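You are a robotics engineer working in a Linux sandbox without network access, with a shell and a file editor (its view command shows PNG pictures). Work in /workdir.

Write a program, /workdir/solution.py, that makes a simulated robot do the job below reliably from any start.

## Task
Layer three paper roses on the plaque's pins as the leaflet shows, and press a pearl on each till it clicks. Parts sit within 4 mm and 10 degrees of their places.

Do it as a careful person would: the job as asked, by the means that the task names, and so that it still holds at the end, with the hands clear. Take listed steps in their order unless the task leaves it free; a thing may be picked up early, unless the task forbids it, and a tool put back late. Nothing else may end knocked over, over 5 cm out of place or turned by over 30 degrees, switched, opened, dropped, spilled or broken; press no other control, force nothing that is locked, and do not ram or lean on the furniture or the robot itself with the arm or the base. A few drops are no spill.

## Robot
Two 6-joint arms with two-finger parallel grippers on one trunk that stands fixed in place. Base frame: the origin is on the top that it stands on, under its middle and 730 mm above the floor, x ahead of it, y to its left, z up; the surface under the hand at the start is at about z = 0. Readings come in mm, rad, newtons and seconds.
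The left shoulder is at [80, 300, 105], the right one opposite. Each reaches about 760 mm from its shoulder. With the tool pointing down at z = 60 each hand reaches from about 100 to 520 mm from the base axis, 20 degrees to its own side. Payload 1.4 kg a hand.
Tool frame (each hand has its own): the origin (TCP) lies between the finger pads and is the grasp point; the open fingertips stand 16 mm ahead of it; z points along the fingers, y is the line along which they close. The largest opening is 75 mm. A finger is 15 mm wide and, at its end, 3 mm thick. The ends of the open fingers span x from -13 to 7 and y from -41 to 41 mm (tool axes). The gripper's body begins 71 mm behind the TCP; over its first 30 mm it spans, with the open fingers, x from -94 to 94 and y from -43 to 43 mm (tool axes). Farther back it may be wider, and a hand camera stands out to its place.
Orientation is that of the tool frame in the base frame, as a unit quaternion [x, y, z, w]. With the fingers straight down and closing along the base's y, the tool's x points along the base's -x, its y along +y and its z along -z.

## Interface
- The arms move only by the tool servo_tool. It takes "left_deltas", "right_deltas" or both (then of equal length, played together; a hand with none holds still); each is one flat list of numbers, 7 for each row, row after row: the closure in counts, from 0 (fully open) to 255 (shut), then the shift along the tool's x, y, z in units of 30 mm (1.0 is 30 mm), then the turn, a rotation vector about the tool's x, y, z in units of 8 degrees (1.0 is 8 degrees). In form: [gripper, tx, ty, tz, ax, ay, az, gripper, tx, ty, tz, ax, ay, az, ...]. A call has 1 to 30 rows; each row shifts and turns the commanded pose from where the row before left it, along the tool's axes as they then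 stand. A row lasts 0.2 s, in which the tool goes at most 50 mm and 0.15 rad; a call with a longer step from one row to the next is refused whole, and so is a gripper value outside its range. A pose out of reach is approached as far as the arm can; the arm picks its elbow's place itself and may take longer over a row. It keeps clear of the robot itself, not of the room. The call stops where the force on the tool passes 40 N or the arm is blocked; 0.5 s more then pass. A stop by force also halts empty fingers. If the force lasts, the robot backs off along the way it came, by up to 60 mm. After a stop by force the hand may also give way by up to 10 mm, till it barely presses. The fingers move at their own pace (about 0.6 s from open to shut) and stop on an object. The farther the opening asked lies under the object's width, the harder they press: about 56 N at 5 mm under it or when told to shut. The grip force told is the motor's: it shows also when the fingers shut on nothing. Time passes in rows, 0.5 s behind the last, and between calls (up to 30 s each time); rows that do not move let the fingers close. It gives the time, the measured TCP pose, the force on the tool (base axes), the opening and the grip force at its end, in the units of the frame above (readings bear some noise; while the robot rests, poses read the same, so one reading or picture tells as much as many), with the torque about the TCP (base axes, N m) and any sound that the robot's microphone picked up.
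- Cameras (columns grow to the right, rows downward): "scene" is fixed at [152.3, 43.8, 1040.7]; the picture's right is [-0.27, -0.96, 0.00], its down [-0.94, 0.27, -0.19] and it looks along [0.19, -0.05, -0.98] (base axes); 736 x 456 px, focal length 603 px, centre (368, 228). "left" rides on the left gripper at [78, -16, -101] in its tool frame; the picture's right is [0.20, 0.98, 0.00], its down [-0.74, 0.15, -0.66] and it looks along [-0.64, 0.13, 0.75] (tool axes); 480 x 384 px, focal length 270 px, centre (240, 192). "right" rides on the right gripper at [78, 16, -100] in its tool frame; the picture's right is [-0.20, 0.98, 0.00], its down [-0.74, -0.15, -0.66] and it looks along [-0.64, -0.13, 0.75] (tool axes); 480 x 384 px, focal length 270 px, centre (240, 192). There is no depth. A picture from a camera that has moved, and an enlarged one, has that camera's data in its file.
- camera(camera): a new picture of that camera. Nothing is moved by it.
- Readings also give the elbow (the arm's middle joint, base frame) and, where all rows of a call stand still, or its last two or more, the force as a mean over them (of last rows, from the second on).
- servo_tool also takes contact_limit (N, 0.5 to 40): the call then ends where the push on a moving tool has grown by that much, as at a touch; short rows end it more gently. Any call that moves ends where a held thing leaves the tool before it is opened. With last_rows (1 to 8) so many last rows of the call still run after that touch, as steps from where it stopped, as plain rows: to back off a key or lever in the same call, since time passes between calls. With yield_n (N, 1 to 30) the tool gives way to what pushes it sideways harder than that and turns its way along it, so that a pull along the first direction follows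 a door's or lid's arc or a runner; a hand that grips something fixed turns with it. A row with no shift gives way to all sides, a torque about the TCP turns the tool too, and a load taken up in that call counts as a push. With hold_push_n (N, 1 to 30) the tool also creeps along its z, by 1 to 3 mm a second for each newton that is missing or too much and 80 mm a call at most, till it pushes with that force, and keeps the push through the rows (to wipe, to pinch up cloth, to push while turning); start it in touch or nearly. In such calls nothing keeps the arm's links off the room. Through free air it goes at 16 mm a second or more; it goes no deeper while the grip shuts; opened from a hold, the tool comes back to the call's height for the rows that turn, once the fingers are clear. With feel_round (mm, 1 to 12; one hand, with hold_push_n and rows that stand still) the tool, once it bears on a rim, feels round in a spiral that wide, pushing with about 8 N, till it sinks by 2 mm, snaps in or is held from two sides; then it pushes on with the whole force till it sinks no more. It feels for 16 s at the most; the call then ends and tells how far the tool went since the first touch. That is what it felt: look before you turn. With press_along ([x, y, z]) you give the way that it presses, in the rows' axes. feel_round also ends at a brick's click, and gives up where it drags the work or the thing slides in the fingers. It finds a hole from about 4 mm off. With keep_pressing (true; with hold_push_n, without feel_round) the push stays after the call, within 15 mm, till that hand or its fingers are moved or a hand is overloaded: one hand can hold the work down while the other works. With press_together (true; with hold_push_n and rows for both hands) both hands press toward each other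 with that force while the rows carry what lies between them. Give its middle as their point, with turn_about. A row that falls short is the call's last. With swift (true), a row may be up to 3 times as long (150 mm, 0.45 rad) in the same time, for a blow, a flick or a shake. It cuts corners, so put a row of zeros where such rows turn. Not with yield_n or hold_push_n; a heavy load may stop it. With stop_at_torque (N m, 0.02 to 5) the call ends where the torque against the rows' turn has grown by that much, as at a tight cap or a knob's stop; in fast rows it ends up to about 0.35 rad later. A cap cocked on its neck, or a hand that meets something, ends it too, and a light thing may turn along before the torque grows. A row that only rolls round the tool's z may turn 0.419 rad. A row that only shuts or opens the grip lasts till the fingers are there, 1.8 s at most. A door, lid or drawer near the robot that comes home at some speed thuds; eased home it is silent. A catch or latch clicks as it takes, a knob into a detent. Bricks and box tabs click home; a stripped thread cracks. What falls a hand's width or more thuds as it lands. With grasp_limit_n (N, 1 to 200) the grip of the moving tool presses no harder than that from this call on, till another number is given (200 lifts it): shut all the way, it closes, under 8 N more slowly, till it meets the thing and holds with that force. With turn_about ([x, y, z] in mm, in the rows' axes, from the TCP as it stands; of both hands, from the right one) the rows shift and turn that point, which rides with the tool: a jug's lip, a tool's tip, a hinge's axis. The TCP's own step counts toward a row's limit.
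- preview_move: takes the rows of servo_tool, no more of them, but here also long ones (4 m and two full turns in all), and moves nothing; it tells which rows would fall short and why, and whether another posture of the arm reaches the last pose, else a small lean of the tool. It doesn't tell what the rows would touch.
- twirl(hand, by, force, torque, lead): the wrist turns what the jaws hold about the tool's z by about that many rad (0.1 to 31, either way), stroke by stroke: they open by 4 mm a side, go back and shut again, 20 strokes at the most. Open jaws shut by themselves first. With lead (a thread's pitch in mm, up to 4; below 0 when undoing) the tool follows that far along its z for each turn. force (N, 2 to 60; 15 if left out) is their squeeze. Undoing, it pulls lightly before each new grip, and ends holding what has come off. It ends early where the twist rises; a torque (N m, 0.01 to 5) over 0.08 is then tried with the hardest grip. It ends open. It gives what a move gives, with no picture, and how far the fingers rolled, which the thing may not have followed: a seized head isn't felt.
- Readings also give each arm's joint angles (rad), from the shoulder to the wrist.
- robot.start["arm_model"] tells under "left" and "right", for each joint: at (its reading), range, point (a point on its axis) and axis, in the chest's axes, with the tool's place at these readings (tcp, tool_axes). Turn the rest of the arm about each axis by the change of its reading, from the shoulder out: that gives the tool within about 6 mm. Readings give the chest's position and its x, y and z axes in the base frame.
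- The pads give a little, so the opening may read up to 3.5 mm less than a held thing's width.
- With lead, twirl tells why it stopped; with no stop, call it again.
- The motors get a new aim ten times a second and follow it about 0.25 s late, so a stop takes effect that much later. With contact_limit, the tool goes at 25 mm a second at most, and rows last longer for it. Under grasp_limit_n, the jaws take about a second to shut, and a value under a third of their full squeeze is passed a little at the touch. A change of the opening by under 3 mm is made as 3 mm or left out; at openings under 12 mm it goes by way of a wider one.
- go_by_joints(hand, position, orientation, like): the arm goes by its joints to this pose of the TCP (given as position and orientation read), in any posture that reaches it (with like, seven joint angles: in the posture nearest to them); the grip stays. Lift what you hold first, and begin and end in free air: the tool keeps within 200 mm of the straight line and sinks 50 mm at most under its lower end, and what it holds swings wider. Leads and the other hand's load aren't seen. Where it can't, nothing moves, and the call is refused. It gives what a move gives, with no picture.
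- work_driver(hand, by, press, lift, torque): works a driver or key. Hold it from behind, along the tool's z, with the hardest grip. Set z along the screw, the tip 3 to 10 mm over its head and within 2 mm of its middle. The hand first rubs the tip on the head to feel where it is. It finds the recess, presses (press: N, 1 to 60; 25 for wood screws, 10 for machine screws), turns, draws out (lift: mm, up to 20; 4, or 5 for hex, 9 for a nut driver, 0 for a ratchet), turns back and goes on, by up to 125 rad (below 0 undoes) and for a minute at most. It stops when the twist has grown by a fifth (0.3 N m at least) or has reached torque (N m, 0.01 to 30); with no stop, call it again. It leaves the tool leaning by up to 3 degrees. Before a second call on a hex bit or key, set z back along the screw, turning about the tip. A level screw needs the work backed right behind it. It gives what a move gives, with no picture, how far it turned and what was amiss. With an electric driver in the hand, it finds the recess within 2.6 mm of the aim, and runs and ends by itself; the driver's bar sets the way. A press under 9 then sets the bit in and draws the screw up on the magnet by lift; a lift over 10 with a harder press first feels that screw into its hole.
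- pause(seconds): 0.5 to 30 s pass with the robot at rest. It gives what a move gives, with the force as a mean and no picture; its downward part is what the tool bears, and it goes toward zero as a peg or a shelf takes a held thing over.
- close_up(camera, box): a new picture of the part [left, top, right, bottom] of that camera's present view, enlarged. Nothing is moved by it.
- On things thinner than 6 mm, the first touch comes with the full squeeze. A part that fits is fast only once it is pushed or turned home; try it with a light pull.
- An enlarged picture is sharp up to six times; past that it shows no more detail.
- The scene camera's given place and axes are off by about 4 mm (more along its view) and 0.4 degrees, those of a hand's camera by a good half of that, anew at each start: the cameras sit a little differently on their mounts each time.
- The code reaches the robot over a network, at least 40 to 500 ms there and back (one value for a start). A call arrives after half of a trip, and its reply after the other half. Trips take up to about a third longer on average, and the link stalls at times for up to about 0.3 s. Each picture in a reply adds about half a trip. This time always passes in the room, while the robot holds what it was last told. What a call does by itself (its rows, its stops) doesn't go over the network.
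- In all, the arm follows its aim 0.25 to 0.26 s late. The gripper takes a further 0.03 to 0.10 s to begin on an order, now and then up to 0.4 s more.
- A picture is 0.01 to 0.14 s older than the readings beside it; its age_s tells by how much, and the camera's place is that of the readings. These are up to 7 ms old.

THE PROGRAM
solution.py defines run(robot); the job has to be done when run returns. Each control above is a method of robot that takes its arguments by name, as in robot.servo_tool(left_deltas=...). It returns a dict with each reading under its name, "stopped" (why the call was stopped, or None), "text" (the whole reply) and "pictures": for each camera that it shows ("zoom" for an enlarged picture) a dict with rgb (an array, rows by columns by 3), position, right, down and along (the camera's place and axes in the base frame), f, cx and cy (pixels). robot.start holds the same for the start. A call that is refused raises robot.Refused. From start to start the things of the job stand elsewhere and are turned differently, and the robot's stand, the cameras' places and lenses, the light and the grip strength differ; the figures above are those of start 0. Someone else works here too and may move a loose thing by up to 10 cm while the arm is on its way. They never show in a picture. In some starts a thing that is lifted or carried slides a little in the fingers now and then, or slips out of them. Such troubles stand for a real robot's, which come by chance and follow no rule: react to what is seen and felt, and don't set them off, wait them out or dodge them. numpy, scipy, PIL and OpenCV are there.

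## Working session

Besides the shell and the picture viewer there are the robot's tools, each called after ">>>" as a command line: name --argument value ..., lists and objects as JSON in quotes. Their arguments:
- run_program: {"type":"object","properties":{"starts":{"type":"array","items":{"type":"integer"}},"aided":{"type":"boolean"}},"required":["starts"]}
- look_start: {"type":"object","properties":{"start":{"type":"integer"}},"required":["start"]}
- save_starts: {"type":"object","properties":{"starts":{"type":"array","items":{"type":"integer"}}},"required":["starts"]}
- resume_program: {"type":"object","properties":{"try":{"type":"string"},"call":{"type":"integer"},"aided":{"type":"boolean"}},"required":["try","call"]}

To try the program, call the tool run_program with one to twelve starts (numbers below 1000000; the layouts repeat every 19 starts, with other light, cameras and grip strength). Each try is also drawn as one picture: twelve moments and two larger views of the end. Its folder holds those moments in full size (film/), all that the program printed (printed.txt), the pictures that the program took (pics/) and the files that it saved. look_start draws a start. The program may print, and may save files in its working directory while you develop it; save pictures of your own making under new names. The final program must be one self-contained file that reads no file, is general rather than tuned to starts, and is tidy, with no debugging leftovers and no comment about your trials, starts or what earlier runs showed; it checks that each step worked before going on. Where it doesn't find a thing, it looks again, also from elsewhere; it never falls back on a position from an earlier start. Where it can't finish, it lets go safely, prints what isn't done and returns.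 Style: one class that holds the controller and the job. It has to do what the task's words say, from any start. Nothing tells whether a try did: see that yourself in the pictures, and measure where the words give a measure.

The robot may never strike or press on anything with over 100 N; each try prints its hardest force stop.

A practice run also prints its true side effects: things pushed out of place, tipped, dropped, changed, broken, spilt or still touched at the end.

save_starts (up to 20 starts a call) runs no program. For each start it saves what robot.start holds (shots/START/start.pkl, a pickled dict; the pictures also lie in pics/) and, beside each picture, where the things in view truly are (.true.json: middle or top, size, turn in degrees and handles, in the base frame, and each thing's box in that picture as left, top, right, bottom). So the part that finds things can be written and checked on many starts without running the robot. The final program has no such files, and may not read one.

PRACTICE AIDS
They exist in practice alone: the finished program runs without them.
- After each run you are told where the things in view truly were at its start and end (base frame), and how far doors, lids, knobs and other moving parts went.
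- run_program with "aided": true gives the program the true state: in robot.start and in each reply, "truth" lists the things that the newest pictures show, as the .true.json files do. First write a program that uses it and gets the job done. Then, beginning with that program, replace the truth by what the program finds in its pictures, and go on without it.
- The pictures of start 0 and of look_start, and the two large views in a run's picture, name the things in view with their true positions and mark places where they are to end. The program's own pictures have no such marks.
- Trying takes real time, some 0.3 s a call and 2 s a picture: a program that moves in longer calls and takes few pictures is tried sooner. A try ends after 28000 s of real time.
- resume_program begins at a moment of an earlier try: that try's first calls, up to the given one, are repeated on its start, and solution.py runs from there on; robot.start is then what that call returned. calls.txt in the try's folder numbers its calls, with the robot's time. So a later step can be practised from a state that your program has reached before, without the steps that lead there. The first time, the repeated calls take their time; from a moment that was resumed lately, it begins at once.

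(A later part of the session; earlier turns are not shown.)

```bash
cd /workdir; cat src/d_parts.py
```

```text
    # ---------------------------------------------------------------- finding the parts

    def ground(self, places):
        """Height of the table, the mat or the plaque under these places."""
        on_plaque = (abs((places[..., :2] - self.plaque[:2]) @ self.plaque_frame()[:2, :2]) < PLAQUE_HALF).all(-1)
        return np.where(on_plaque, PLAQUE_TOP, MAT_TOP * (abs(places[..., :2] - self.mat) < MAT_HALF).all(-1))

    def in_workspace(self, place):
        behind_leaflet = place[0] > self.mat[0] + LEAFLET_FOOT and abs(place[1] - self.mat[1]) < LEAFLET_HALF + 100
        return box_distance(place[:2] - self.mat, MAT_HALF) < 160 and not behind_leaflet

    @staticmethod
    def paint(view, points):
        """Mask of what the hull of these points covers in a view."""
        mask = np.zeros(view.rgb.shape[:2], np.uint8)
        if carry(inverse(view.pose), points)[:, 2].min() > 20:
            cv2.fillConvexPoly(mask, cv2.convexHull((project(view, points) * 16).astype(np.int32)), 1, shift=4)
        return mask > 0

    def colours(self, view):
        """Masks of the parts' colours, judged against the mat's; yellow must be stronger against the wooden table."""
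        level = np.log((cv2.GaussianBlur(view.rgb.astype(np.float32), (0, 0), 0.8) + 4) / (view.mat_colour + 4))
        red, blue, light = level[..., 0] - level[..., 1], level[..., 2] - level[..., 1], level.mean(2)
        behind = on_level(view, np.dstack(np.indices(red.shape)[::-1]), MAT_TOP)[..., :2]
        over_mat = (abs(behind - self.mat) < MAT_HALF - 9).all(2)
        patches = ndimage.label(red > 0.18)[0]
        scarlet = np.bincount(patches.ravel(), ((red > 0.4) & (red - blue > 0.5)).ravel()) > 0.22 * np.bincount(patches.ravel())
        pink = (red > 0.18) & (blue > 0.17) & ~scarlet[patches]
        return dict(green=(red < -0.33) & (blue < -0.22), teal=(red < -0.48) & (blue >= -0.22), pink=pink,
                    yellow=(blue < np.where(over_mat, -0.26, np.minimum(-0.47 + 0.25 * light, -0.38))) & (red > -0.25),
                    white=(blue - red + 0.25 * light > 0.17) & (abs(red + 0.12) < 0.16) & (light > -0.1))

    def read_colours(self, view, scale):
        """Give a view a map for each colour: 1 where it shows it, -1 where it doesn't, 0 where it can't tell."""
        free, masks = view.free > 0, self.colours(view)
        for index, height in enumerate(self.heights):
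            foot = self.pin(index) * [1, 1, 0] + PLAQUE_TOP * UP
            free &= ~self.paint(view, np.vstack([foot + circle(4, 8), foot + circle(4, 8) + 33 * UP]))
            if height:
                free &= ~self.paint(view, np.vstack([foot + circle(31) + 7 * UP, foot + circle(15) + (8 + 7 * height) * UP]))
        band = carry(self.plaque_frame(), [(x, y, z) for x in (-66, -42) for y in (-118, 118) for z in (MAT_TOP, PLAQUE_TOP)])
        masks["teal"] &= ~self.paint(view, band)
        for colour in ("green",) + ROSES:
            filled = np.zeros(free.shape, np.uint8)
            patches = opened(masks[colour] & free, 0.7 * scale).astype(np.uint8)
            for contour in cv2.findContours(patches, cv2.RETR_EXTERNAL, cv2.CHAIN_APPROX_SIMPLE)[0]:
                cv2.fillPoly(filled, [cv2.convexHull(contour) if colour == "green" else contour], 1)
            masks[colour] = filled > 0
        masks["white"] = opened(masks["white"], 1.5 * scale)
        view.maps = {colour: ((2 * mask - 1) * free).astype(np.float32) for colour, mask in masks.items()}
        view.maps["yellow"] *= masks["yellow"] | (view.rgb[..., 0] < 248) | (view.rgb[..., 1] < 225)
        view.maps["pink"] *= masks["pink"] | (view.rgb[..., 0] < 235)
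        light = cv2.GaussianBlur(np.log(view.rgb.astype(np.float32) + 8).max(2), (0, 0), 0.4 * scale)
        dip = cv2.morphologyEx(light, cv2.MORPH_BLACKHAT, np.ones((int(8 * scale),) * 2))
        view.bright = opened(cv2.morphologyEx(light, cv2.MORPH_TOPHAT, np.ones((int(20 * scale),) * 2)) > 0.3, 1.5 * scale)
        view.maps["white"] *= view.bright | ~opened(masks["white"], 10 * scale)
        view.slopes = slopes(view, 0.25 * scale)
        view.maps["hole"] = cv2.GaussianBlur(np.minimum(dip / 0.4, 1) * free, (0, 0), 1.2 * scale)

    def resting(self, kind, centres, axes):
        """Middles, skins and normals of parts with these axes, let down onto the ground at these places."""
        points, normals = (each @ standing(axes).transpose(0, 2, 1) for each in self.skins[kind])
        points = points + centres[:, None] * [1, 1, 0]
        lift = (self.ground(points) - points[..., 2]).max(1)
        lift = np.where(axes[:, 2] < -0.9, np.maximum(lift, self.ground(centres) + MIDDLE), lift)
        return np.c_[centres[:, :2], lift], points + lift[:, None, None] * UP, normals

    def agreement(self, part, view, centres, points, normals):
        """Areas of these skins: where a view bears them out, where it doesn't, and all that faces it."""
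        facing = np.maximum(np.einsum("hpi,hi->hp", normals, unit(view.pose[:3, 3] - centres)), 0)
        pixels = project(view, points)
        seen = sample(view.maps[part.colour], pixels)
        if part.kind == "pearl":
            sleeve = self.skins["pearl"][0][:, 2] < SLEEVE - MIDDLE
            seen = np.where(sleeve, sample(view.maps["yellow"], pixels), seen)
        return (facing * np.maximum(seen, 0)).sum(1), (facing * np.maximum(-seen, 0)).sum(1), facing.sum(1)

    @staticmethod
    def pearl_edges(view, centres, axes):
        """The share of these pearls' outlines along which a view shows an edge."""
        across = circle(1, 36) @ standing(unit(centres.mean(0) - view.pose[:3, 3])).T
        along = axes @ across.T
        spokes = across - along[..., None] * axes[:, None]
        profile = np.array(PROFILES["pearl"]) - (0, MIDDLE)
        corner = profile[(np.dstack([np.linalg.norm(spokes, axis=2), along]) @ profile.T).argmax(2)]
        pixels = project(view, centres[:, None] + unit(spokes + 1e-9) * corner[..., :1] + axes[:, None] * corner[..., 1:])
        sides = (np.roll(pixels, -1, 1) - pixels)[:, :, None] + 1e-9
        pixels = pixels[:, :, None] + sides * np.array([[1 / 6], [3 / 6], [5 / 6]])
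        strength = edge_strength(view.slopes, pixels, unit(sides)[..., ::-1] * (1, -1)) * sample(view.free, pixels)
        length = np.linalg.norm(sides, axis=3)
        return ((strength / (strength + 0.012)) * length).sum((1, 2)) / (3 * length.sum((1, 2)))

    @staticmethod
    def hub_edges(kind, view, centres, axes):
        """The share of these layers' flat undersides round which a view shows an edge."""
        spokes = circle(1) @ standing(axes).transpose(0, 2, 1)
        rims = (centres - MIDDLE * axes)[:, None] + PROFILES[kind][0][0] * spokes
        strength = edge_strength(view.slopes, *outline(view, rims, np.cross(axes[:, None], spokes)))
        return (strength / (strength + 0.012)).mean(1)

    def fit_scores(self, part, centres, axes):
        """Middles of a part let down at these places with these axes, and how well each fits its sightings."""
        centres, points, normals = self.resting(part.kind, centres, axes)
        total, width = 0.0, WIDTHS[part.kind]
        for view in part.sightings:
            borne, belied, _ = self.agreement(part, view, centres, points, normals)
            if part.kind == "pearl":
                total = total + borne - 0.4 * belied + 150 * self.pearl_edges(view, centres, axes)
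            else:
                facing = (unit(view.pose[:3, 3] - centres) * axes).sum(1)
                hole = sample(view.maps["hole"], project(view, centres + axes * (HUB * (facing[:, None] > 0) - MIDDLE)))
                hub = self.hub_edges(part.kind, view, centres, axes) - 0.7
                total = total + borne - belied + 2 * width * hole * (abs(facing) > 0.5) + 12 * width * hub * (facing < -0.3)
        return centres, total

    def polish(self, part, centre, axis, keeps_tilt):
        """Score, middle and axis of the best fit near a guess."""
        for spread in (2.5, 1.6, 1.0, 0.6, 0.35, 0.2):
            steps = np.vstack([np.zeros(6), self.random.normal(size=(40, 6))]) * spread
            axes = unit(axis + 0.08 * steps[:, 3:])
            if keeps_tilt:
                axes = np.c_[unit(axes[:, :2] + 1e-9) * np.hypot(*axis[:2]), np.full(len(axes), axis[2])]
            centres, scores = self.fit_scores(part, centre + steps[:, :3], axes)
            centre, axis = centres[scores.argmax()], axes[scores.argmax()]
        return scores.max(), centre, axis

    def fit_part(self, part):
        """Set the part where, and as, it fits its sightings best: at rest, unless leaning on something fits clearly better."""
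        eye, width = part.sightings[-1].pose[:3, 3], WIDTHS[part.kind]

        def best_of(axes, count, keeps_tilt):
            centres = np.tile(part.centre, (len(axes), 1))
            for _ in range(2):
                heights = self.resting(part.kind, centres, axes)[0][:, 2:]
                centres = eye + (part.centre - eye) * (heights - eye[2]) / (part.centre[2] - eye[2])
            order = np.argsort(-self.fit_scores(part, centres, axes)[1])
            starts = [order[0]]
            for each in order[:40]:
                if (axes[starts] @ axes[each]).max() < 0.85 and len(starts) < count:
                    starts.append(each)
            return max((self.polish(part, centres[each], axes[each], keeps_tilt) for each in starts), key=lambda fit: fit[0])

        fits = []
        for tilt in np.radians(RESTS[part.kind]):
            axes = np.unique((circle(np.sin(tilt), 24) + np.cos(tilt) * UP).round(9), axis=0)
            score, centre, axis = best_of(axes, 3, True)
            is_usual = tilt == 0 or (part.kind == "pearl" and tilt < 2)
            fits.append((score - width * len(part.sightings) * (not is_usual), centre, axis))
        _, part.centre, _ = max(fits, key=lambda fit: fit[0])
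        score, centre, axis = best_of(np.vstack([part.axis, unit(self.random.normal(size=(200, 3)))]), 6, False)
        on_mat = (self.ground(centre + circle(width / 2, 16)) == MAT_TOP).all()
        fits.append((score - max(0.6 * width, 14) * len(part.sightings) * (4 if on_mat else 1), centre, axis))
        part.fits = fits  # DEV
        part.score, part.centre, part.axis = max(fits, key=lambda fit: fit[0])

    def judge(self, part, view):
        """The shares of a part that a view can judge and that it bears out, and the part's mask there."""
        lying = self.resting(part.kind, part.centre[None], part.axis[None])
        borne, belied, whole = (each[0] for each in self.agreement(part, view, *lying))
        return (borne + belied) / whole, borne / (borne + belied + 1e-6), self.paint(view, lying[1][0])

    def blobs(self, view, colour):
        """Patches of a colour that no known part explains: their middles near the ground, breadths, lengths and masks."""
        unexplained = (view.maps[colour] > 0) & (view.bright | (colour != "white"))
        for part in self.parts:
            mask = self.judge(part, view)[2]
            is_alike = colour == part.colour or (colour, part.kind) == ("yellow", "pearl")
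            if mask.any():
                unexplained &= ~widened(mask, 4 + 0.12 * np.sqrt(mask.sum()) if is_alike else 2)
        _, labels, stats, middles = cv2.connectedComponentsWithStats(unexplained.astype(np.uint8))
        for label in np.flatnonzero(stats[1:, 4] >= 12) + 1:
            centre = on_level(view, middles[label], MAT_TOP + MIDDLE)
            centre = on_level(view, middles[label], self.ground(centre) + MIDDLE)
            sight = centre - view.pose[:3, 3]
            if -sight[2] > 0.5 * np.linalg.norm(sight) and self.in_workspace(centre):
                spots = unit(rays(view, np.argwhere(labels == label)[:, ::-1])) * np.linalg.norm(sight)
                breadth, length = 4 * np.sqrt(np.linalg.eigvalsh(np.cov(spots.T))[1:])
                yield centre, breadth, length, labels == label

    def stands_out(self, view, patch):
        """Whether a white patch is neither glare nor a corner of the plaque."""
        corners = [(*(PLAQUE_HALF * (x, y)), z) for x in (-1, 1) for y in (-1, 1) for z in (MAT_TOP, PLAQUE_TOP)]
        on_plaque = self.paint(view, carry(self.plaque_frame(), corners))[patch].mean() > 0.5
        return not on_plaque and np.median(view.rgb[patch]) > 1.55 * np.median(view.rgb[widened(patch, 6) & ~widened(patch, 3)])

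    def forget(self, part):
        self.parts = [each for each in self.parts if each is not part]
        self.last_seen[part.kind, part.colour] = part.centre

    def observe(self, hand, view, but=None):
        """Bring the list of loose parts up to date with the view that the hand has."""
        self.read_colours(view, 1.3)
        for part in self.parts:
            judged, borne, _ = self.judge(part, view)
            in_plain_view = judged > 0.7 and unit(view.pose[:3, 3] - part.centre)[2] > 0.65
            if part is not but and in_plain_view and borne < (0.12 if part.kind == "pearl" else 0.3):
                self.forget(part)
        for colour, possible in KINDS_OF_COLOUR.items():
            for centre, breadth, length, patch in self.blobs(view, colour):
                kinds = [kind for kind in possible if 0.55 < length / WIDTHS[kind] < 1.5 and breadth > 0.25 * WIDTHS[kind]]
                whole = (view.free[widened(patch, 2)] > 0).mean() > 0.97
                if kinds and whole and (colour != "white" or self.stands_out(view, patch)):
                    self.name_blob(self.enlarge(hand, view, centre, 0.6 * length + 18), kinds, colour, centre)

    def read_close(self, close, but=None):
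        """Read the colours of an enlarged view, leaving out the other known parts that it shows."""
        self.read_colours(close, close.scale)
        for part in self.parts:
            _, borne, mask = self.judge(part, close)
            if part is not but and borne > 0.85:
                close.maps[part.colour] *= ~mask

    def name_blob(self, close, kinds, colour, centre):
        """List the part that an enlarged patch of colour is, if any, in place of an older sighting of it."""
        self.read_close(close)
        found = []
        for kind in kinds:
            part = Record(kind=kind, colour="white" if kind == "pearl" else colour, centre=centre, axis=UP, sightings=[close])
            self.fit_part(part)
            if self.is_borne_out(part, close):
                found.append(part)
        if found:
            part = max(found, key=lambda part: part.score)
            self.parts = [part] + [each for each in self.parts if (each.kind, each.colour) != (part.kind, part.colour)
                                   or np.linalg.norm(each.centre - part.centre) > 0.6 * WIDTHS[part.kind]]

    def is_borne_out(self, part, close):
        """Whether an enlarged view shows this part, with little of its colour round it."""
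        judged, borne, mask = self.judge(part, close)
        rim = widened(mask, 3.5 * close.scale) & ~widened(mask, 1.5 * close.scale)
        spill = (close.maps["yellow" if part.kind == "pearl" else part.colour][rim] > 0).sum() / max(rim.sum(), 1)
        if part.kind == "pearl":
            fits = borne > 0.15 and self.pearl_edges(close, part.centre[None], part.axis[None])[0] > 0.7
        else:
            fits = borne > 0.77
        part.quality = judged, borne, spill, part.kind == "pearl" and self.pearl_edges(close, part.centre[None], part.axis[None])[0]  # DEV
        return fits and judged > 0.4 and spill < 0.25 and self.in_workspace(part.centre)
```

```bash
cd /workdir; cat src/e_plan.py src/f_round.py
```

```text
    # ---------------------------------------------------------------- planning

    @staticmethod
    def foot(hand):
        return hand.points[0, :2] + hand.errors[18:20]

    def bearing(self, hand, places):
        outward = places[..., :2] - self.foot(hand)
        return np.arctan2(outward[..., 1], outward[..., 0])

    def distance(self, hand, places):
        return np.linalg.norm(places[..., :2] - self.foot(hand), axis=-1)

    def other(self, hand):
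        return self.hands[SIDES[1 - SIDES.index(hand.side)]]

    def nearest_hand(self, place):
        return min(self.hands.values(), key=lambda hand: self.distance(hand, place))

    @staticmethod
    def gripper_points(opening):
        """Points round the fingers, the gripper's body and the camera, in the tool frame."""
        finger = [(x, opening / 2 + y, z) for z, back, thick in FINGER_SECTIONS for x in (7, (7 + back) / 2, back) for y in (0, thick)]
        body = [(x, y, -66) for x in np.linspace(-97, 97, 7) for y in (0, 23, 46)]
        rear = [(x, y, -104) for x in (-97, 108) for y in (0, 23, 46)]
        half = np.array(finger + body + rear)
        return np.vstack([half, half * [1, -1, 1]])

    def lowest(self, pose):
        """Height of the gripper's lowest point at a tool pose."""
        return carry(pose, self.gripper_points(0))[:, 2].min()

    def gaps(self, points, but):
        """How far points are from the things on the mat and round it, but for one part."""
        flat, height = points[..., :2], points[..., 2]
        on_plaque = (flat - self.plaque[:2]) @ self.plaque_frame()[:2, :2]
        blocks = [(box_distance(on_plaque, PLAQUE_HALF), PLAQUE_TOP - 4)]
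        for index, count in enumerate(self.heights):
            apart = np.linalg.norm(on_plaque - PINS[index], axis=-1)
            blocks += [(apart - 7, PIN_TOP + 10 * (count == len(STEPS)))] + [(apart - 29, PLAQUE_TOP + 9 + 5.5 * count)] * (count > 0)
        for part in self.parts:
            if part is not but:
                radius = WIDTHS[part.kind] / 2 + 3 * (part.kind == "pearl")
                blocks.append((np.linalg.norm(flat - part.centre[:2], axis=-1) - radius,
                               part.centre[2] + 8 + 0.7 * radius * np.hypot(*part.axis[:2])))
        return np.min([self.leaflet_gaps(points)] + [np.maximum(outside, height - top) for outside, top in blocks], 0)

    def leaflet_gaps(self, points):
        return np.maximum(self.mat[0] + LEAFLET_FOOT + LEAFLET_SLOPE * points[..., 2] - points[..., 0],
                          abs(points[..., 1] - self.mat[1]) - LEAFLET_HALF)

    def crowding(self, poses, part):
        """A cost for each tool pose that grows as the open gripper comes near other things."""
        points = self.gripper_points(WIDTHS[part.kind] + SPARE_OPENING) @ poses[:, :3, :3].transpose(0, 2, 1) + poses[:, None, :3, 3]
        over_mat = np.maximum(box_distance(points[..., :2] - self.mat, MAT_HALF), points[..., 2] + 4 - MAT_TOP)
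        gaps = np.min([self.gaps(points, part), over_mat, points[..., 2] + 4], 0)
        beside_mat = np.minimum(self.mat[1] - MAT_HALF[1] - 20 - points[..., 1], CLUTTER_HEIGHT) - points[..., 2]
        wrist_room = self.leaflet_gaps(poses[:, :3, 3] - 165 * poses[:, :3, 2])
        return np.maximum(5.5 - gaps.min(1), 0) ** 2 + np.clip(beside_mat.max(1), 0, 30) / 3 + (np.maximum(85 - wrist_room, 0) / 5) ** 2

    def grasp(self, part, heading, lean, depth=1.0):
        """Tool pose that holds a part at its widest, as deep as its support allows; a layer on its face, by its hub."""
        rotation, widest = attitude(heading, lean), part.centre + 4 * part.axis
        if self.lies_on_face(part):
            return pose_with(rotation, part.centre - 1.5 * part.axis, (7 * np.sign(lean), 0, TIP + 0.7))
        reserve = 7.0 if part.kind != "pearl" else 3.5 if part.axis[2] > 0.8 else 5.5
        pose = pose_with(rotation, widest, (0.5 + 5 * np.sin(lean), 0, TIP - reserve * depth))
        support = (part.centre + self.skins[part.kind][0] @ standing(part.axis).T)[:, 2].min()
        lowest = carry(pose, [(7, 0, TIP), (-8, 0, TIP)])[:, 2].min()
        return pose @ frame(None, (0, 0, -max(support + 1.5 - lowest, 0) / np.cos(lean)))

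    def over_pin(self, hand, index, lean, base, gap):
        """Tool pose that holds a part's base, a point of the tool, this far over a pin's tip."""
        return pose_with(attitude(self.bearing(hand, self.pin(index)), lean), self.pin(index) + gap * UP, base)

    @staticmethod
    def aversion(hand, poses):
        """A cost for each tool pose that is like one at which a step of this hand has failed."""
        cost = np.zeros(len(poses))
        for miss in hand.misses:
            apart = np.linalg.norm(poses[:, :2, 3] - miss[:2, 3], axis=1)
            cost += 10 * np.exp(((poses[:, :3, :3] * miss[:3, :3]).sum((1, 2)) - 3) / 0.15 - (apart / 40) ** 2)
        return cost

    def options(self, part, attempt):
        """Ways to take a part, each with its cost: hand, pose, lean, and the lean to set it down with, if it must be.

        A part is set down tilted as little as can be; one that lies upside down, on its side.
        """
        ways = [(heading, lean, depth) for heading in np.radians(np.arange(0, 360, 10)) for lean in LEANS for depth in (1.0, 0.55)]
        poses = np.array([self.grasp(part, *way) for way in ways])
        ready = part.axis[2] == 1 and self.is_on_level(part)
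        ends = FLIP_LEANS if self.lies_on_face(part) else LEANS
        wanted = np.radians(85) * (part.axis[2] < -0.3)
        costs = self.crowding(poses, part) + 2 * max(attempt - 3, 0) * self.random.random(len(poses)) ** 0.3
        for hand in self.hands.values():
            for (heading, lean, depth), pose, cost in zip(ways, poses, costs + self.aversion(hand, poses)):
                tilt = np.arctan2(part.axis[:2] @ (np.cos(heading), np.sin(heading)), part.axis[2])
                skew = np.arcsin(abs(pose[:3, 1] @ part.axis))
                twist = wrapped(heading - self.bearing(hand, part.centre))
                cost += 3 * (depth < 1) + 2 * abs(lean) + 0.7 * twist ** 2 + self.distance(hand, part.centre) / 400
                cost += 25 * max(-lean - 0.4, 0) * (part.kind == "pearl")
                if ready and 0 <= lean <= np.radians(HOLE_IN_VIEW[part.kind]):
                    yield cost + 3 * lean, hand, pose, lean, None
                cost += 7 + 2 * attempt * ready
                tilts = np.maximum(abs(wrapped(lean + tilt - ends)) - wanted, 0)
                for left, end in sorted(zip(np.hypot(tilts, skew), ends))[:3]:
                    if part.kind != "pearl" or left < np.radians(29) + wanted / 4:
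                        yield cost + 2 * abs(end) + (left / 0.17) ** 2 + (skew / 0.14) ** 2, hand, pose, lean, end
                if part.kind == "pearl" and part.axis[2] < 0.8 and not wanted:
                    yield cost + 18 + (min(skew, np.pi / 2 - skew) / 0.25) ** 2, hand, pose, lean, lean

    def plan(self, part, index, attempt):
        """The best grasp of a part, to take it to a pin or else to set it down upright and within better reach."""
        best, least, strains = None, np.inf, {}
        for cost, hand, pose, lean, end in sorted(self.options(part, attempt), key=lambda option: option[0]):
            if cost >= least:
                break
            plan = Record(part=part, hand=hand, pose=pose, lean=lean, end=end, index=index)
            picking, putting = (hand.side, pose.tobytes()), (hand.side, end, lean)
            if picking not in strains:
                strains[picking] = self.strain(hand, pose)
            if putting not in strains and strains[picking] < np.inf:
                if end is None:
                    strains[putting] = self.strain(hand, self.over_pin(hand, index, lean, (0, 0, TIP + 6), 4))
                else:
                    strains[putting] = self.plan_put(plan, end)[0]
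            cost += strains[picking] * (1.0 if end is None else 0.4) + strains.get(putting, 0)
            if cost < least:
                best, least = plan, cost
        if best is None:
            raise RuntimeError("no hand can take it where it lies")
        return best

    def strain(self, hand, pose):
        """A cost of a tool pose: endless out of reach or too near the robot, and high where a straight elbow is unsteady."""
        camera, tips = carry(pose, [CAMERA, (0, 0, TIP)])
        room = np.hypot(self.distance(hand, camera), max(camera[2] - SHOULDER_HEIGHT, 0))
        twist = wrapped(np.arctan2(-pose[0, 1], pose[1, 1]) - self.bearing(hand, tips))
        if room < (130 if camera[2] < 80 else 112) or self.distance(hand, tips) < 100 + 65 * min(twist ** 2, 1):
            return np.inf
        joints = self.reach(hand, pose, 0.065)
        bulk = carry(pose, [*self.gripper_points(0), WRIST])
        if joints is None or min(self.distance(self.other(hand), bulk).min(), np.hypot(*bulk[:, :2].T).min()) < 70:
            return np.inf
        return (max(1.05 - joints[2], 0) / 0.05) ** 2

    @staticmethod
    def lies_on_face(part):
        return part.axis[2] < -0.3 and part.kind != "pearl"

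    def is_on_level(self, part):
        heights = self.ground(part.centre + circle(4, 8))
        return np.ptp(heights) == 0 and abs(part.centre[2] - MIDDLE - heights[0]) < 0.3

    def plan_put(self, plan, lean):
        """Cost and tool pose of setting the grasped part down at a free spot of the mat, handy for its pin."""
        hand, part = plan.hand, plan.part
        held = inverse(plan.pose) @ frame(standing(part.axis), part.centre)
        level = attitude(0, lean) @ held[:3, :3]
        height = MAT_TOP - (self.skins[part.kind][0] @ level[2]).min()
        spots = np.mgrid[-125:126:25, -340:341:25].reshape(2, -1).T + self.mat
        spots = np.c_[spots, np.full(len(spots), height)]
        room = np.minimum(self.gaps(spots * [1, 1, 0] + MAT_TOP * UP, part) - WIDTHS[part.kind] / 2, 45)
        usable = (room > 10) & (self.distance(hand, spots) > 170) & (self.distance(hand, spots) < 480)
        spots, room = spots[usable], room[usable]
        server = self.nearest_hand(self.pin(plan.index))
        cost = ((45 - room) / 12) ** 2 + np.maximum(self.distance(server, spots) - 370, 0) / 15 + abs(self.distance(hand, spots) - 290) / 100
        cost += np.linalg.norm(spots - self.pin(plan.index), axis=1) / 150
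        twists = np.radians([0, 40, -40, 80, -80])
        poses = np.array([pose_with(attitude(self.bearing(hand, spot) + twist, lean), spot, held[:3, 3])
                          for twist in twists for spot in spots]).reshape(-1, 4, 4)
        if not len(poses):
            return np.inf, None
        poses[:, 2, 3] += max(MAT_TOP + 1.5 - self.lowest(poses[0]), 0)
        cost = np.tile(cost, len(twists)) + np.repeat(twists ** 2, len(spots)) + self.crowding(poses, part) + self.aversion(hand, poses)
        if part.kind == "pearl" and level[2, 2] < 0.8:
            dome_outward = ((poses[:, :2, :3] @ held[:3, 2]) * unit(poses[:, :2, 3] - self.foot(server))).sum(1)
            cost += 8 * np.maximum(dome_outward + 0.2, 0)
        for each in np.argsort(cost):
            if cost[each] < 40 and self.strain(hand, poses[each]) < 16:
                return cost[each], poses[each]
        return np.inf, None

    # ---------------------------------------------------------------- looking round

    def round_foot(self, hand, radius, outward, height, lean):
        """Tool pose at a distance from the arm's foot, so many degrees to its own side."""
        heading = np.radians(outward) * (1 if hand.side == "left" else -1)
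        place = self.foot(hand) + radius * np.array([np.cos(heading), np.sin(heading)])
        return pose_with(attitude(heading, np.radians(lean)), np.r_[place, height])

    def park(self, hand):
        if not hand.parked:
            self.go(hand, self.round_foot(hand, *PARKING), rise=120 - self.lowest(self.tool(hand)))
            with suppress(self.robot.Refused):
                self.restate(hand)
            hand.parked = True

    def travel(self, hand, pose):
        """Take the tool up, over and down to a pose, with the other hand out of the way."""
        self.park(self.other(hand))
        hand.parked, hand.goal = False, pose
        here = self.tool(hand)
        way = difference(pose, here)
        if np.hypot(*way[:2]) < 10 and np.linalg.norm(way[3:]) < 0.2:
            self.go(hand, pose)
        else:
            self.go(hand, pose, rise=CLEAR_HEIGHT - self.lowest(here), fall=CLEAR_HEIGHT - self.lowest(pose))

    def calibrate(self, hand):
        """Learn an arm's errors over the mat, and tie the arm to the mat's middle. Gives the views."""
        views = [self.view_of(self.robot.start["pictures"][hand.side])]
        self.fit_mount(hand, views)
        self.locate(hand, views[0])
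        for place in FIRST_LOOKS:
            self.go(hand, self.round_foot(hand, *place))
            views.append(self.look(hand))
        self.park(hand)
        lines = np.round(np.vstack([view.on_grid for view in views]) / GRID).astype(int)
        if len(lines) < 200:
            raise RuntimeError("the mat is not in view")
        ahead = np.convolve(np.bincount(lines[:, 0].clip(0)), np.ones(int(2 * MAT_HALF[0] / GRID))).argmax()
        rows, counts = np.unique(lines[:, 1], return_counts=True)
        side = 1 if hand.side == "left" else -1
        last_lines = np.array([ahead, side * (side * rows[counts >= 8]).max()]) * GRID
        middle = last_lines - (MAT_HALF - GRID / 2) * (1, side)
        self.mat = middle if self.mat is None else self.mat
        hand.errors[18:20] += self.mat - middle
        hand.knows_mat = True
        for view in views:
            view.pose[:2, 3] += self.mat - middle
        return views

    def look_at(self, place, height=110.0):
        """Look at a place of the table from above, with the nearer hand; from higher up beyond the mat's ends."""
        hand = self.nearest_hand(place)
        radius = np.clip(self.distance(hand, place) - 30, 140, 430)
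        outward = np.degrees(self.bearing(hand, place)) * (1 if hand.side == "left" else -1)
        height += 25 * (abs(place[1] - self.mat[1]) > MAT_HALF[1] - 80)
        self.travel(hand, self.round_foot(hand, radius, np.clip(outward, -75, 75), height, -8 * (radius < 220)))
        if hand.opening < FULL_OPENING - 5:
            self.set_grip(hand, FULL_OPENING)
        return hand, self.look(hand)

    def search(self, is_found, near, offset, height):
        """Look the table over, from near a place outward, till something is found."""
        last = np.asarray(near[:2])
        places = [last, *(np.mgrid[-170:151:160, -400:401:160].reshape(2, -1).T + self.mat + offset)]
        while places and not is_found():
            hand = self.nearest_hand(last)
            cost = [np.linalg.norm(each - last) + np.linalg.norm(each - near[:2]) + 150 * (self.nearest_hand(each) is not hand)
                    for each in places]
            last = places.pop(int(np.argmin(cost)))
            self.observe(*self.look_at(last, height))
```

```bash
cd /workdir; cat src/g_hold.py src/h_job.py src/z_tail.py
```

```text
    # ---------------------------------------------------------------- taking and setting down

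    def settle(self, hand, point, goal, sideways, upward, tries=4):
        """Bring a point of the tool to a goal, going by the arm's readings."""
        for _ in range(tries):
            place = carry(self.tool(hand), point)
            miss = goal - place
            if np.hypot(*miss[:2]) < sideways and abs(miss[2]) < upward:
                break
            self.shift(hand, place, miss * [1, 1, abs(miss[2]) > 0.7 * upward])

    def inspect(self, hand, part):
        """Look closely at a part; False if it is gone or doesn't lie as was thought."""
        view = self.look(hand)
        self.observe(hand, view, part)
        centre, axis = part.centre, part.axis
        close = self.enlarge(hand, view, centre, WIDTHS[part.kind] / 2 + 16)
        self.read_close(close, part)
        part.sightings = [close] if part.kind == "pearl" else part.sightings[-2:] + [close]
        self.fit_part(part)
        if len(part.sightings) > 1 and min(self.judge(part, each)[1] for each in part.sightings) < 0.85:
            part.sightings = [close]
            self.fit_part(part)
        if not self.is_borne_out(part, close):
            self.forget(part)
            self.observe(hand, view)
            return False
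        sure = abs(part.axis[2]) == 1 or part.kind == "pearl" or len(part.sightings) > 1
        return sure and np.linalg.norm(part.centre - centre) < 6 and part.axis @ axis > 0.975

    def approach(self, plan):
        """Lower the open fingers round a part; False if a close look shows that it lies otherwise."""
        hand, part, before = plan.hand, plan.part, plan.part.centre
        self.travel(hand, lifted(plan.pose, 32))
        self.set_grip(hand, WIDTHS[part.kind] + SPARE_OPENING)
        if not self.inspect(hand, part):
            return False
        plan.pose = nudged(plan.pose, np.r_[part.centre - before, 0, 0, 0])
        self.go(hand, lifted(plan.pose, 1.5), 10)
        self.settle(hand, (0, 0, TIP), carry(plan.pose, (0, 0, TIP)), 1.3, 1.2)
        return True

    def grip(self, plan):
        hand, kind = plan.hand, plan.part.kind
        self.forget(plan.part)
        self.set_grip(hand, 0, 8, grasp_limit_n=SQUEEZE[kind])
        narrowest = 2 * PROFILES[kind][0][0] if self.lies_on_face(plan.part) else WIDTHS[kind]
        if not narrowest - 4 < hand.opening < WIDTHS[kind] + (7 if kind == "pearl" else 2):
            self.let_go(hand, WIDTHS[kind] + SPARE_OPENING)
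            raise RuntimeError("the fingers have missed it")
        plan.pose, plan.width, hand.load = self.tool(hand), hand.opening, plan

    def mark(self, plan, base):
        """Where a look shows the base of an upright part, near base and on its level."""
        close = self.enlarge(plan.hand, self.look(plan.hand), base + HUB * UP, 15)
        pixel, clarity = self.find_mark(close, plan.part.kind, base, UP)
        plan.clarity = clarity  # DEV
        if clarity < 1.3:
            raise RuntimeError("its middle can't be made out")
        return on_level(close, pixel, base[2])

    def centre_on(self, plan, base, wanted):
        """By eye, shift the open fingers till an upright part's base lies at a point of the tool. Gives the base."""
        base = self.mark(plan, base)
        for _ in range(3):
            point = carry(inverse(self.tool(plan.hand)), base)
            is_off = abs(point - wanted) > (1.8, 0.4, 1.8)
            if not is_off.any():
                break
            self.settle(plan.hand, np.where(is_off, wanted, point), base, 0.3, 2.0)
            base = self.mark(plan, base)
        return base

    def grip_upright(self, plan):
        """Grip a part so evenly that it doesn't tip, and find its base and its axis in the tool's frame."""
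        hand, part = plan.hand, plan.part
        before = part.centre - MIDDLE * UP
        wanted = carry(inverse(plan.pose), before)
        wanted[1] = hand.middle
        for tolerance in (1.0, 1.2, 1.5, 2.0):
            before = self.centre_on(plan, before, wanted)
            self.grip(plan)
            after, tool = self.mark(plan, before), self.tool(hand)
            sight = self.camera(hand)[0][:3, 3] - after
            across = unit(tool[:3, 1] * (1, 1, 0))
            rise, push = np.linalg.solve(np.c_[-sight / sight[2], across][:2], (after - before)[:2])
            rise = np.clip(rise, 0, 0.3 + 0.8 * abs(push)) * (part.kind != "pearl")
            axis = unit(UP - across * np.sign(push) * rise / TIPPING_LEVER)
            plan.base = carry(inverse(tool), after + rise * sight / sight[2] + HUB * (UP - axis))
            plan.axis, wanted[1] = axis @ tool[:3, :3], carry(inverse(tool), before)[1] + 0.55 * push
            self.held_info(plan, before, rise, push)  # DEV
            if rise < tolerance and abs(plan.base[1]) < 3.5:
                hand.middle += 0.5 * (plan.base[1] - hand.middle)
                return
            hand.load = None
            self.set_grip(hand, WIDTHS[part.kind] + 8, 8)
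        raise RuntimeError("it doesn't sit straight in the fingers")

    def let_go(self, hand, opening):
        """Open the fingers and lift them clear."""
        hand.load = None
        self.set_grip(hand, opening, 2)
        self.pass_through(hand, [self.above(hand, hand.joints, 32)], 15)

    def put_down(self, plan):
        """Set the held part down on a free spot, and see how it lies there."""
        hand, part = plan.hand, plan.part
        held = inverse(plan.pose) @ frame(standing(part.axis), part.centre)
        pose = self.plan_put(plan, plan.lean if plan.end is None else plan.end)[1]
        if pose is None:
            raise RuntimeError("there is no room to set it down")
        self.travel(hand, lifted(pose, 20))
        self.look(hand)
        self.go(hand, lifted(pose, 1.5), 10)
        self.settle(hand, (0, 0, TIP), carry(pose, (0, 0, TIP)), 4.0, 1.0)
        self.last_seen[part.kind, part.colour] = (self.tool(hand) @ held)[:3, 3]
        self.let_go(hand, WIDTHS[part.kind] + SPARE_OPENING)
        self.set_grip(hand, FULL_OPENING)
        self.observe(hand, self.look(hand))

    # ---------------------------------------------------------------- building the roses

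    def slide(self, plan, view):
        """How far the held part has slid in the fingers."""
        close = self.enlarge(plan.hand, view, carry(self.tool(plan.hand), plan.base) + HUB * UP, 15)
        tool = self.tool(plan.hand)
        base = carry(tool, plan.base)
        pixel = self.find_mark(close, plan.part.kind, base, tool[:3, :3] @ plan.axis)[0]
        plan.slid = (pixel - project(close, base)) / close.scale  # DEV
        return np.linalg.norm(pixel - project(close, base)) / close.scale

    def look_at_plaque(self, hand):
        view = self.look(hand)
        self.sees_plaque = self.track_plaque(view)
        if not self.sees_plaque:
            raise RuntimeError("the plaque isn't where it was")
        return view

    def line_up(self, hand, point, index, offset, gap, tolerance):
        """By eye, bring a point of the tool a gap above an offset from a pin's tip, on the arc that the shoulder lowers it along."""
        for count in range(14):
            self.look_at_plaque(hand)
            place = carry(self.tool(hand), point)
            miss, arc = self.pin(index) + offset - place, self.levers(hand, place)[:, 1]
            aside = np.linalg.norm(miss - arc / arc[2] * miss[2])
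            if aside < tolerance * (1 + count / 12) and abs(miss[2] + gap) < 2.5:
                return
            self.shift(hand, place, miss + arc / arc[2] * gap, 2.2)
        if aside > 2.0:
            raise RuntimeError("the hand doesn't come over the pin")

    def thread(self, plan):
        """Slide the held part onto its pin."""
        hand, index, is_pearl = plan.hand, plan.index, plan.part.kind == "pearl"
        wanted, enough = 5.0, 4.0 if is_pearl else 3.3
        rotation = attitude(self.bearing(hand, self.pin(index)), plan.lean)
        rotation = standing(rotation @ plan.axis).T @ rotation

        def depth():
            return PIN_TOP - carry(self.tool(hand), plan.base)[2]

        def aside():
            return np.hypot(*(carry(self.tool(hand), plan.base) - self.pin(index))[:2])

        for outward in (0.0, 1.0):
            self.travel(hand, pose_with(rotation, self.pin(index) + 8 * UP, plan.base))
            if self.slide(plan, self.look_at_plaque(hand)) > 0.7:
                raise RuntimeError("it has slid in the fingers")
            offset = np.r_[outward * unit(self.pin(index)[:2] - self.foot(hand)), -2.5]
            self.settle(hand, plan.base, self.pin(index) + offset + 7.5 * UP, 1.5, 2.5, 2)
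            self.line_up(hand, plan.base, index, offset, 7.0, 0.45)
            self.sink(hand, plan.base, PIN_TOP - wanted)
            if is_pearl and depth() < wanted:
                self.bear_down(hand, 22, lambda: depth() > wanted)
            if self.has_clicked or (self.slide(plan, self.look_at_plaque(hand)) < 1.2 and depth() > enough and aside() < 2.0):
                return
        raise RuntimeError("it doesn't go on its pin")

    def is_on_pin(self, kind, index):
        """Whether a look at a pin shows a pearl on it, or its topmost hub as high as the next layer's should be."""
        pin = self.pin(index)
        hand = min(self.hands.values(), key=lambda hand: np.linalg.norm(self.tool(hand)[:3, 3] - pin))
        self.travel(hand, self.over_pin(hand, index, 0, (0, 0, TIP), 36))
        view = self.look_at_plaque(hand)
        pin, hub = self.pin(index), PLAQUE_TOP + self.heights[index] * PITCH + HUB
        close = self.enlarge(hand, view, np.r_[pin[:2], hub], 22)
        close.slopes = slopes(close, 1.3)
        if kind == "pearl":
            centres = pin + np.mgrid[-1:1.1:0.25, -1:1.1:0.25, -2:4.1:0.5].reshape(3, -1).T
            self.seat_info = self.pearl_edges(close, centres, UP + 0 * centres).max()  # DEV
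            return self.pearl_edges(close, centres, UP + 0 * centres).max() > 0.7
        ring = project(close, np.r_[pin[:2], hub] + circle(10))
        if kind == "leaf": self.seat_ring = sample(self.colours(close)["green"].astype(np.float32), ring).mean()  # DEV
        if kind == "leaf" and sample(self.colours(close)["green"].astype(np.float32), ring).mean() < 0.4:
            return False
        toward = unit((close.pose[:3, 3] - pin) * (1, 1, 0))
        spokes = circle(1)[circle(1) @ toward > 0.2]
        rises, plays = np.mgrid[PLAQUE_TOP - PIN_TOP:0:0.25, -0.9:0.91:0.15].reshape(2, -1, 1, 1)
        arcs = pin + rises * UP + plays * np.cross(UP, toward) + HOLE * spokes
        score = np.sqrt(edge_strength(close.slopes, *outline(close, arcs, np.cross(UP, spokes)))).mean(1)
        self.seat_info = PIN_TOP + rises[score.argmax()].item() - hub, score.max() / np.median(score)  # DEV
        return abs(PIN_TOP + rises[score.argmax()].item() - hub) < 0.45 * PITCH and score.max() > 1.8 * np.median(score)

    def press(self, index):
        """Press the pearl on a pin with the shut fingertips till it clicks."""
        hand, tips, top = self.nearest_hand(self.pin(index)), np.array([1.5, 0, TIP]), PEARL - 6.5

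        def is_through():
            miss = carry(self.tool(hand), tips) - self.pin(index)
            return self.has_clicked or miss[2] < top - 6.5 or np.hypot(*miss[:2]) > 4.5

        self.set_grip(hand, 0, 4)
        for most in (38, 46, 54):
            self.travel(hand, self.over_pin(hand, index, 0, tips, top + 7))
            self.line_up(hand, tips, index, top * UP, 4.0, 0.8)
            self.settle(hand, tips, self.pin(index) + (top - 0.5) * UP, 1.5, 1.0, 2)
            self.bear_down(hand, most, is_through)
            if self.has_clicked:
                return
        raise RuntimeError("the pearl doesn't click")

    # ---------------------------------------------------------------- the job

    def locate_plaque(self, views=()):
        """Find the plaque in these views, and else look the mat over for it."""
        views = list(views)
        for offset in ((-50, 0), (-50, 160), (-50, -160), (-130, 80), (-130, -80), (70, 80), (70, -80), (-50, 0)):
            guess = self.find_plaque(views)
            if guess is not None:
                self.plaque = guess
                views.append(self.look_at(guess[:2])[1])
                self.sees_plaque = self.track_plaque(views[-1])
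                if self.sees_plaque:
                    return
            views.append(self.look_at(self.mat + offset, 150)[1])
        raise RuntimeError("the plaque is not in view")

    def free(self, hand):
        """Get a hand under control and empty after a step that failed."""
        plan = hand.load
        if plan:
            self.last_seen[plan.part.kind, plan.part.colour] = self.tool(hand)[:3, 3]
            self.note(self.robot.pause(seconds=0.8))
            if self.has_clicked or hand.opening < plan.width - 5:
                hand.load = None
                self.set_grip(hand, plan.width + 8, 4)
        if hand.adrift:
            self.regain(hand)
        if hand.load:
            self.put_down(plan)

    def recover(self):
        for hand in self.hands.values():
            self.free(hand)
        if not self.sees_plaque:
            self.locate_plaque()

    def choose(self, kind, index, search):
        """The handiest part for a step of a rose, searched for if none is known; None if none is found."""
        colour = dict(leaf="green", pearl="white").get(kind, ROSES[index])
        server = self.nearest_hand(self.pin(index))

        def candidates():
            return [part for part in self.parts if (part.kind, part.colour) == (kind, colour)]

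        def effort(part):
            misses = sum(np.linalg.norm(miss[:2, 3] - part.centre[:2]) < 20 for hand in self.hands.values() for miss in hand.misses)
            return self.distance(server, part.centre) - 150 * (part.axis[2] == 1) + 200 * misses

        self.search(candidates, self.last_seen.get((kind, colour), self.pin(index)), *search)
        return min(candidates(), key=effort, default=None)

    def bring(self, plan):
        """Carry out a plan: leave the part on its pin, or set it down upright for the next plan."""
        if not self.approach(plan):
            return
        if plan.end is None:
            self.grip_upright(plan)
            self.last_seen[plan.part.kind, plan.part.colour], self.may_be_on_pin = self.pin(plan.index), True
            self.thread(plan)
            self.let_go(plan.hand, WIDTHS[plan.part.kind] + 8)
        else:
            self.grip(plan)
            self.put_down(plan)

    def add(self, kind, index):
        """Put a part on a pin, and press it home if it is a pearl; where a try fails, try in other ways."""
        self.has_clicked = self.may_be_on_pin = False
        trouble, searches = "it can't be taken", list(SEARCHES)
        for attempt in range(24):
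            try:
                self.recover()
                if self.has_clicked or (self.may_be_on_pin and self.is_on_pin(kind, index)):
                    if kind == "pearl" and not self.has_clicked:
                        self.press(index)
                    self.heights[index] += 1
                    return
                if not searches:
                    break
                part = self.choose(kind, index, searches[0])
                self.may_be_on_pin = part is None
                if part is None:
                    trouble, searches = "it is nowhere to be seen", searches[1:]
                else:
                    self.bring(self.plan(part, index, attempt))
            except (RuntimeError, self.robot.Refused) as error:
                trouble = error
                for hand in self.hands.values():
                    if not hand.parked:
                        hand.misses, hand.adrift = hand.misses + [hand.goal], True
                self.trouble(error)  # DEV
        raise LookupError(trouble)

    def build(self):
        """Go through the leaflet's steps; a rose for which one fails gets no further parts."""
        self.locate_plaque([view for hand in self.hands.values() for view in self.calibrate(hand)])
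        self.search(lambda: len(self.parts) >= len(STEPS) * len(ROSES), self.mat + (0, MAT_HALF[1]), *SEARCHES[0])
        for step, kind in enumerate(STEPS):
            for index, colour in enumerate(ROSES):
                try:
                    if self.heights[index] == step:
                        self.add(kind, index)
                except LookupError as error:
                    print(f"Giving up the {NAMES[kind]} of the {colour} rose: {error}.")

    def withdraw(self, hand):
        """Set down what a hand still holds, and take it clear of the work."""
        try:
            self.free(hand)
            self.park(hand)
        except (RuntimeError, self.robot.Refused) as error:
            print(f"The {hand.side} hand lets go where it is: {error}.")
            self.robot.servo_tool(**{hand.side + "_deltas": [0] * 7 * 4})

    def run(self):
        try:
            self.build()
        except (RuntimeError, self.robot.Refused) as error:
            print(f"Giving up: {error}.")
        for hand in sorted(self.hands.values(), key=lambda hand: hand.parked):
            self.withdraw(hand)
        for colour, count in zip(ROSES, self.heights):
            missing = ", ".join(NAMES[kind] for kind in STEPS[count:])
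            print(f"Not done on the {colour} rose: {missing}." if missing else f"The {colour} rose is done.")


def run(robot):
    RoseJob(robot).run()
```

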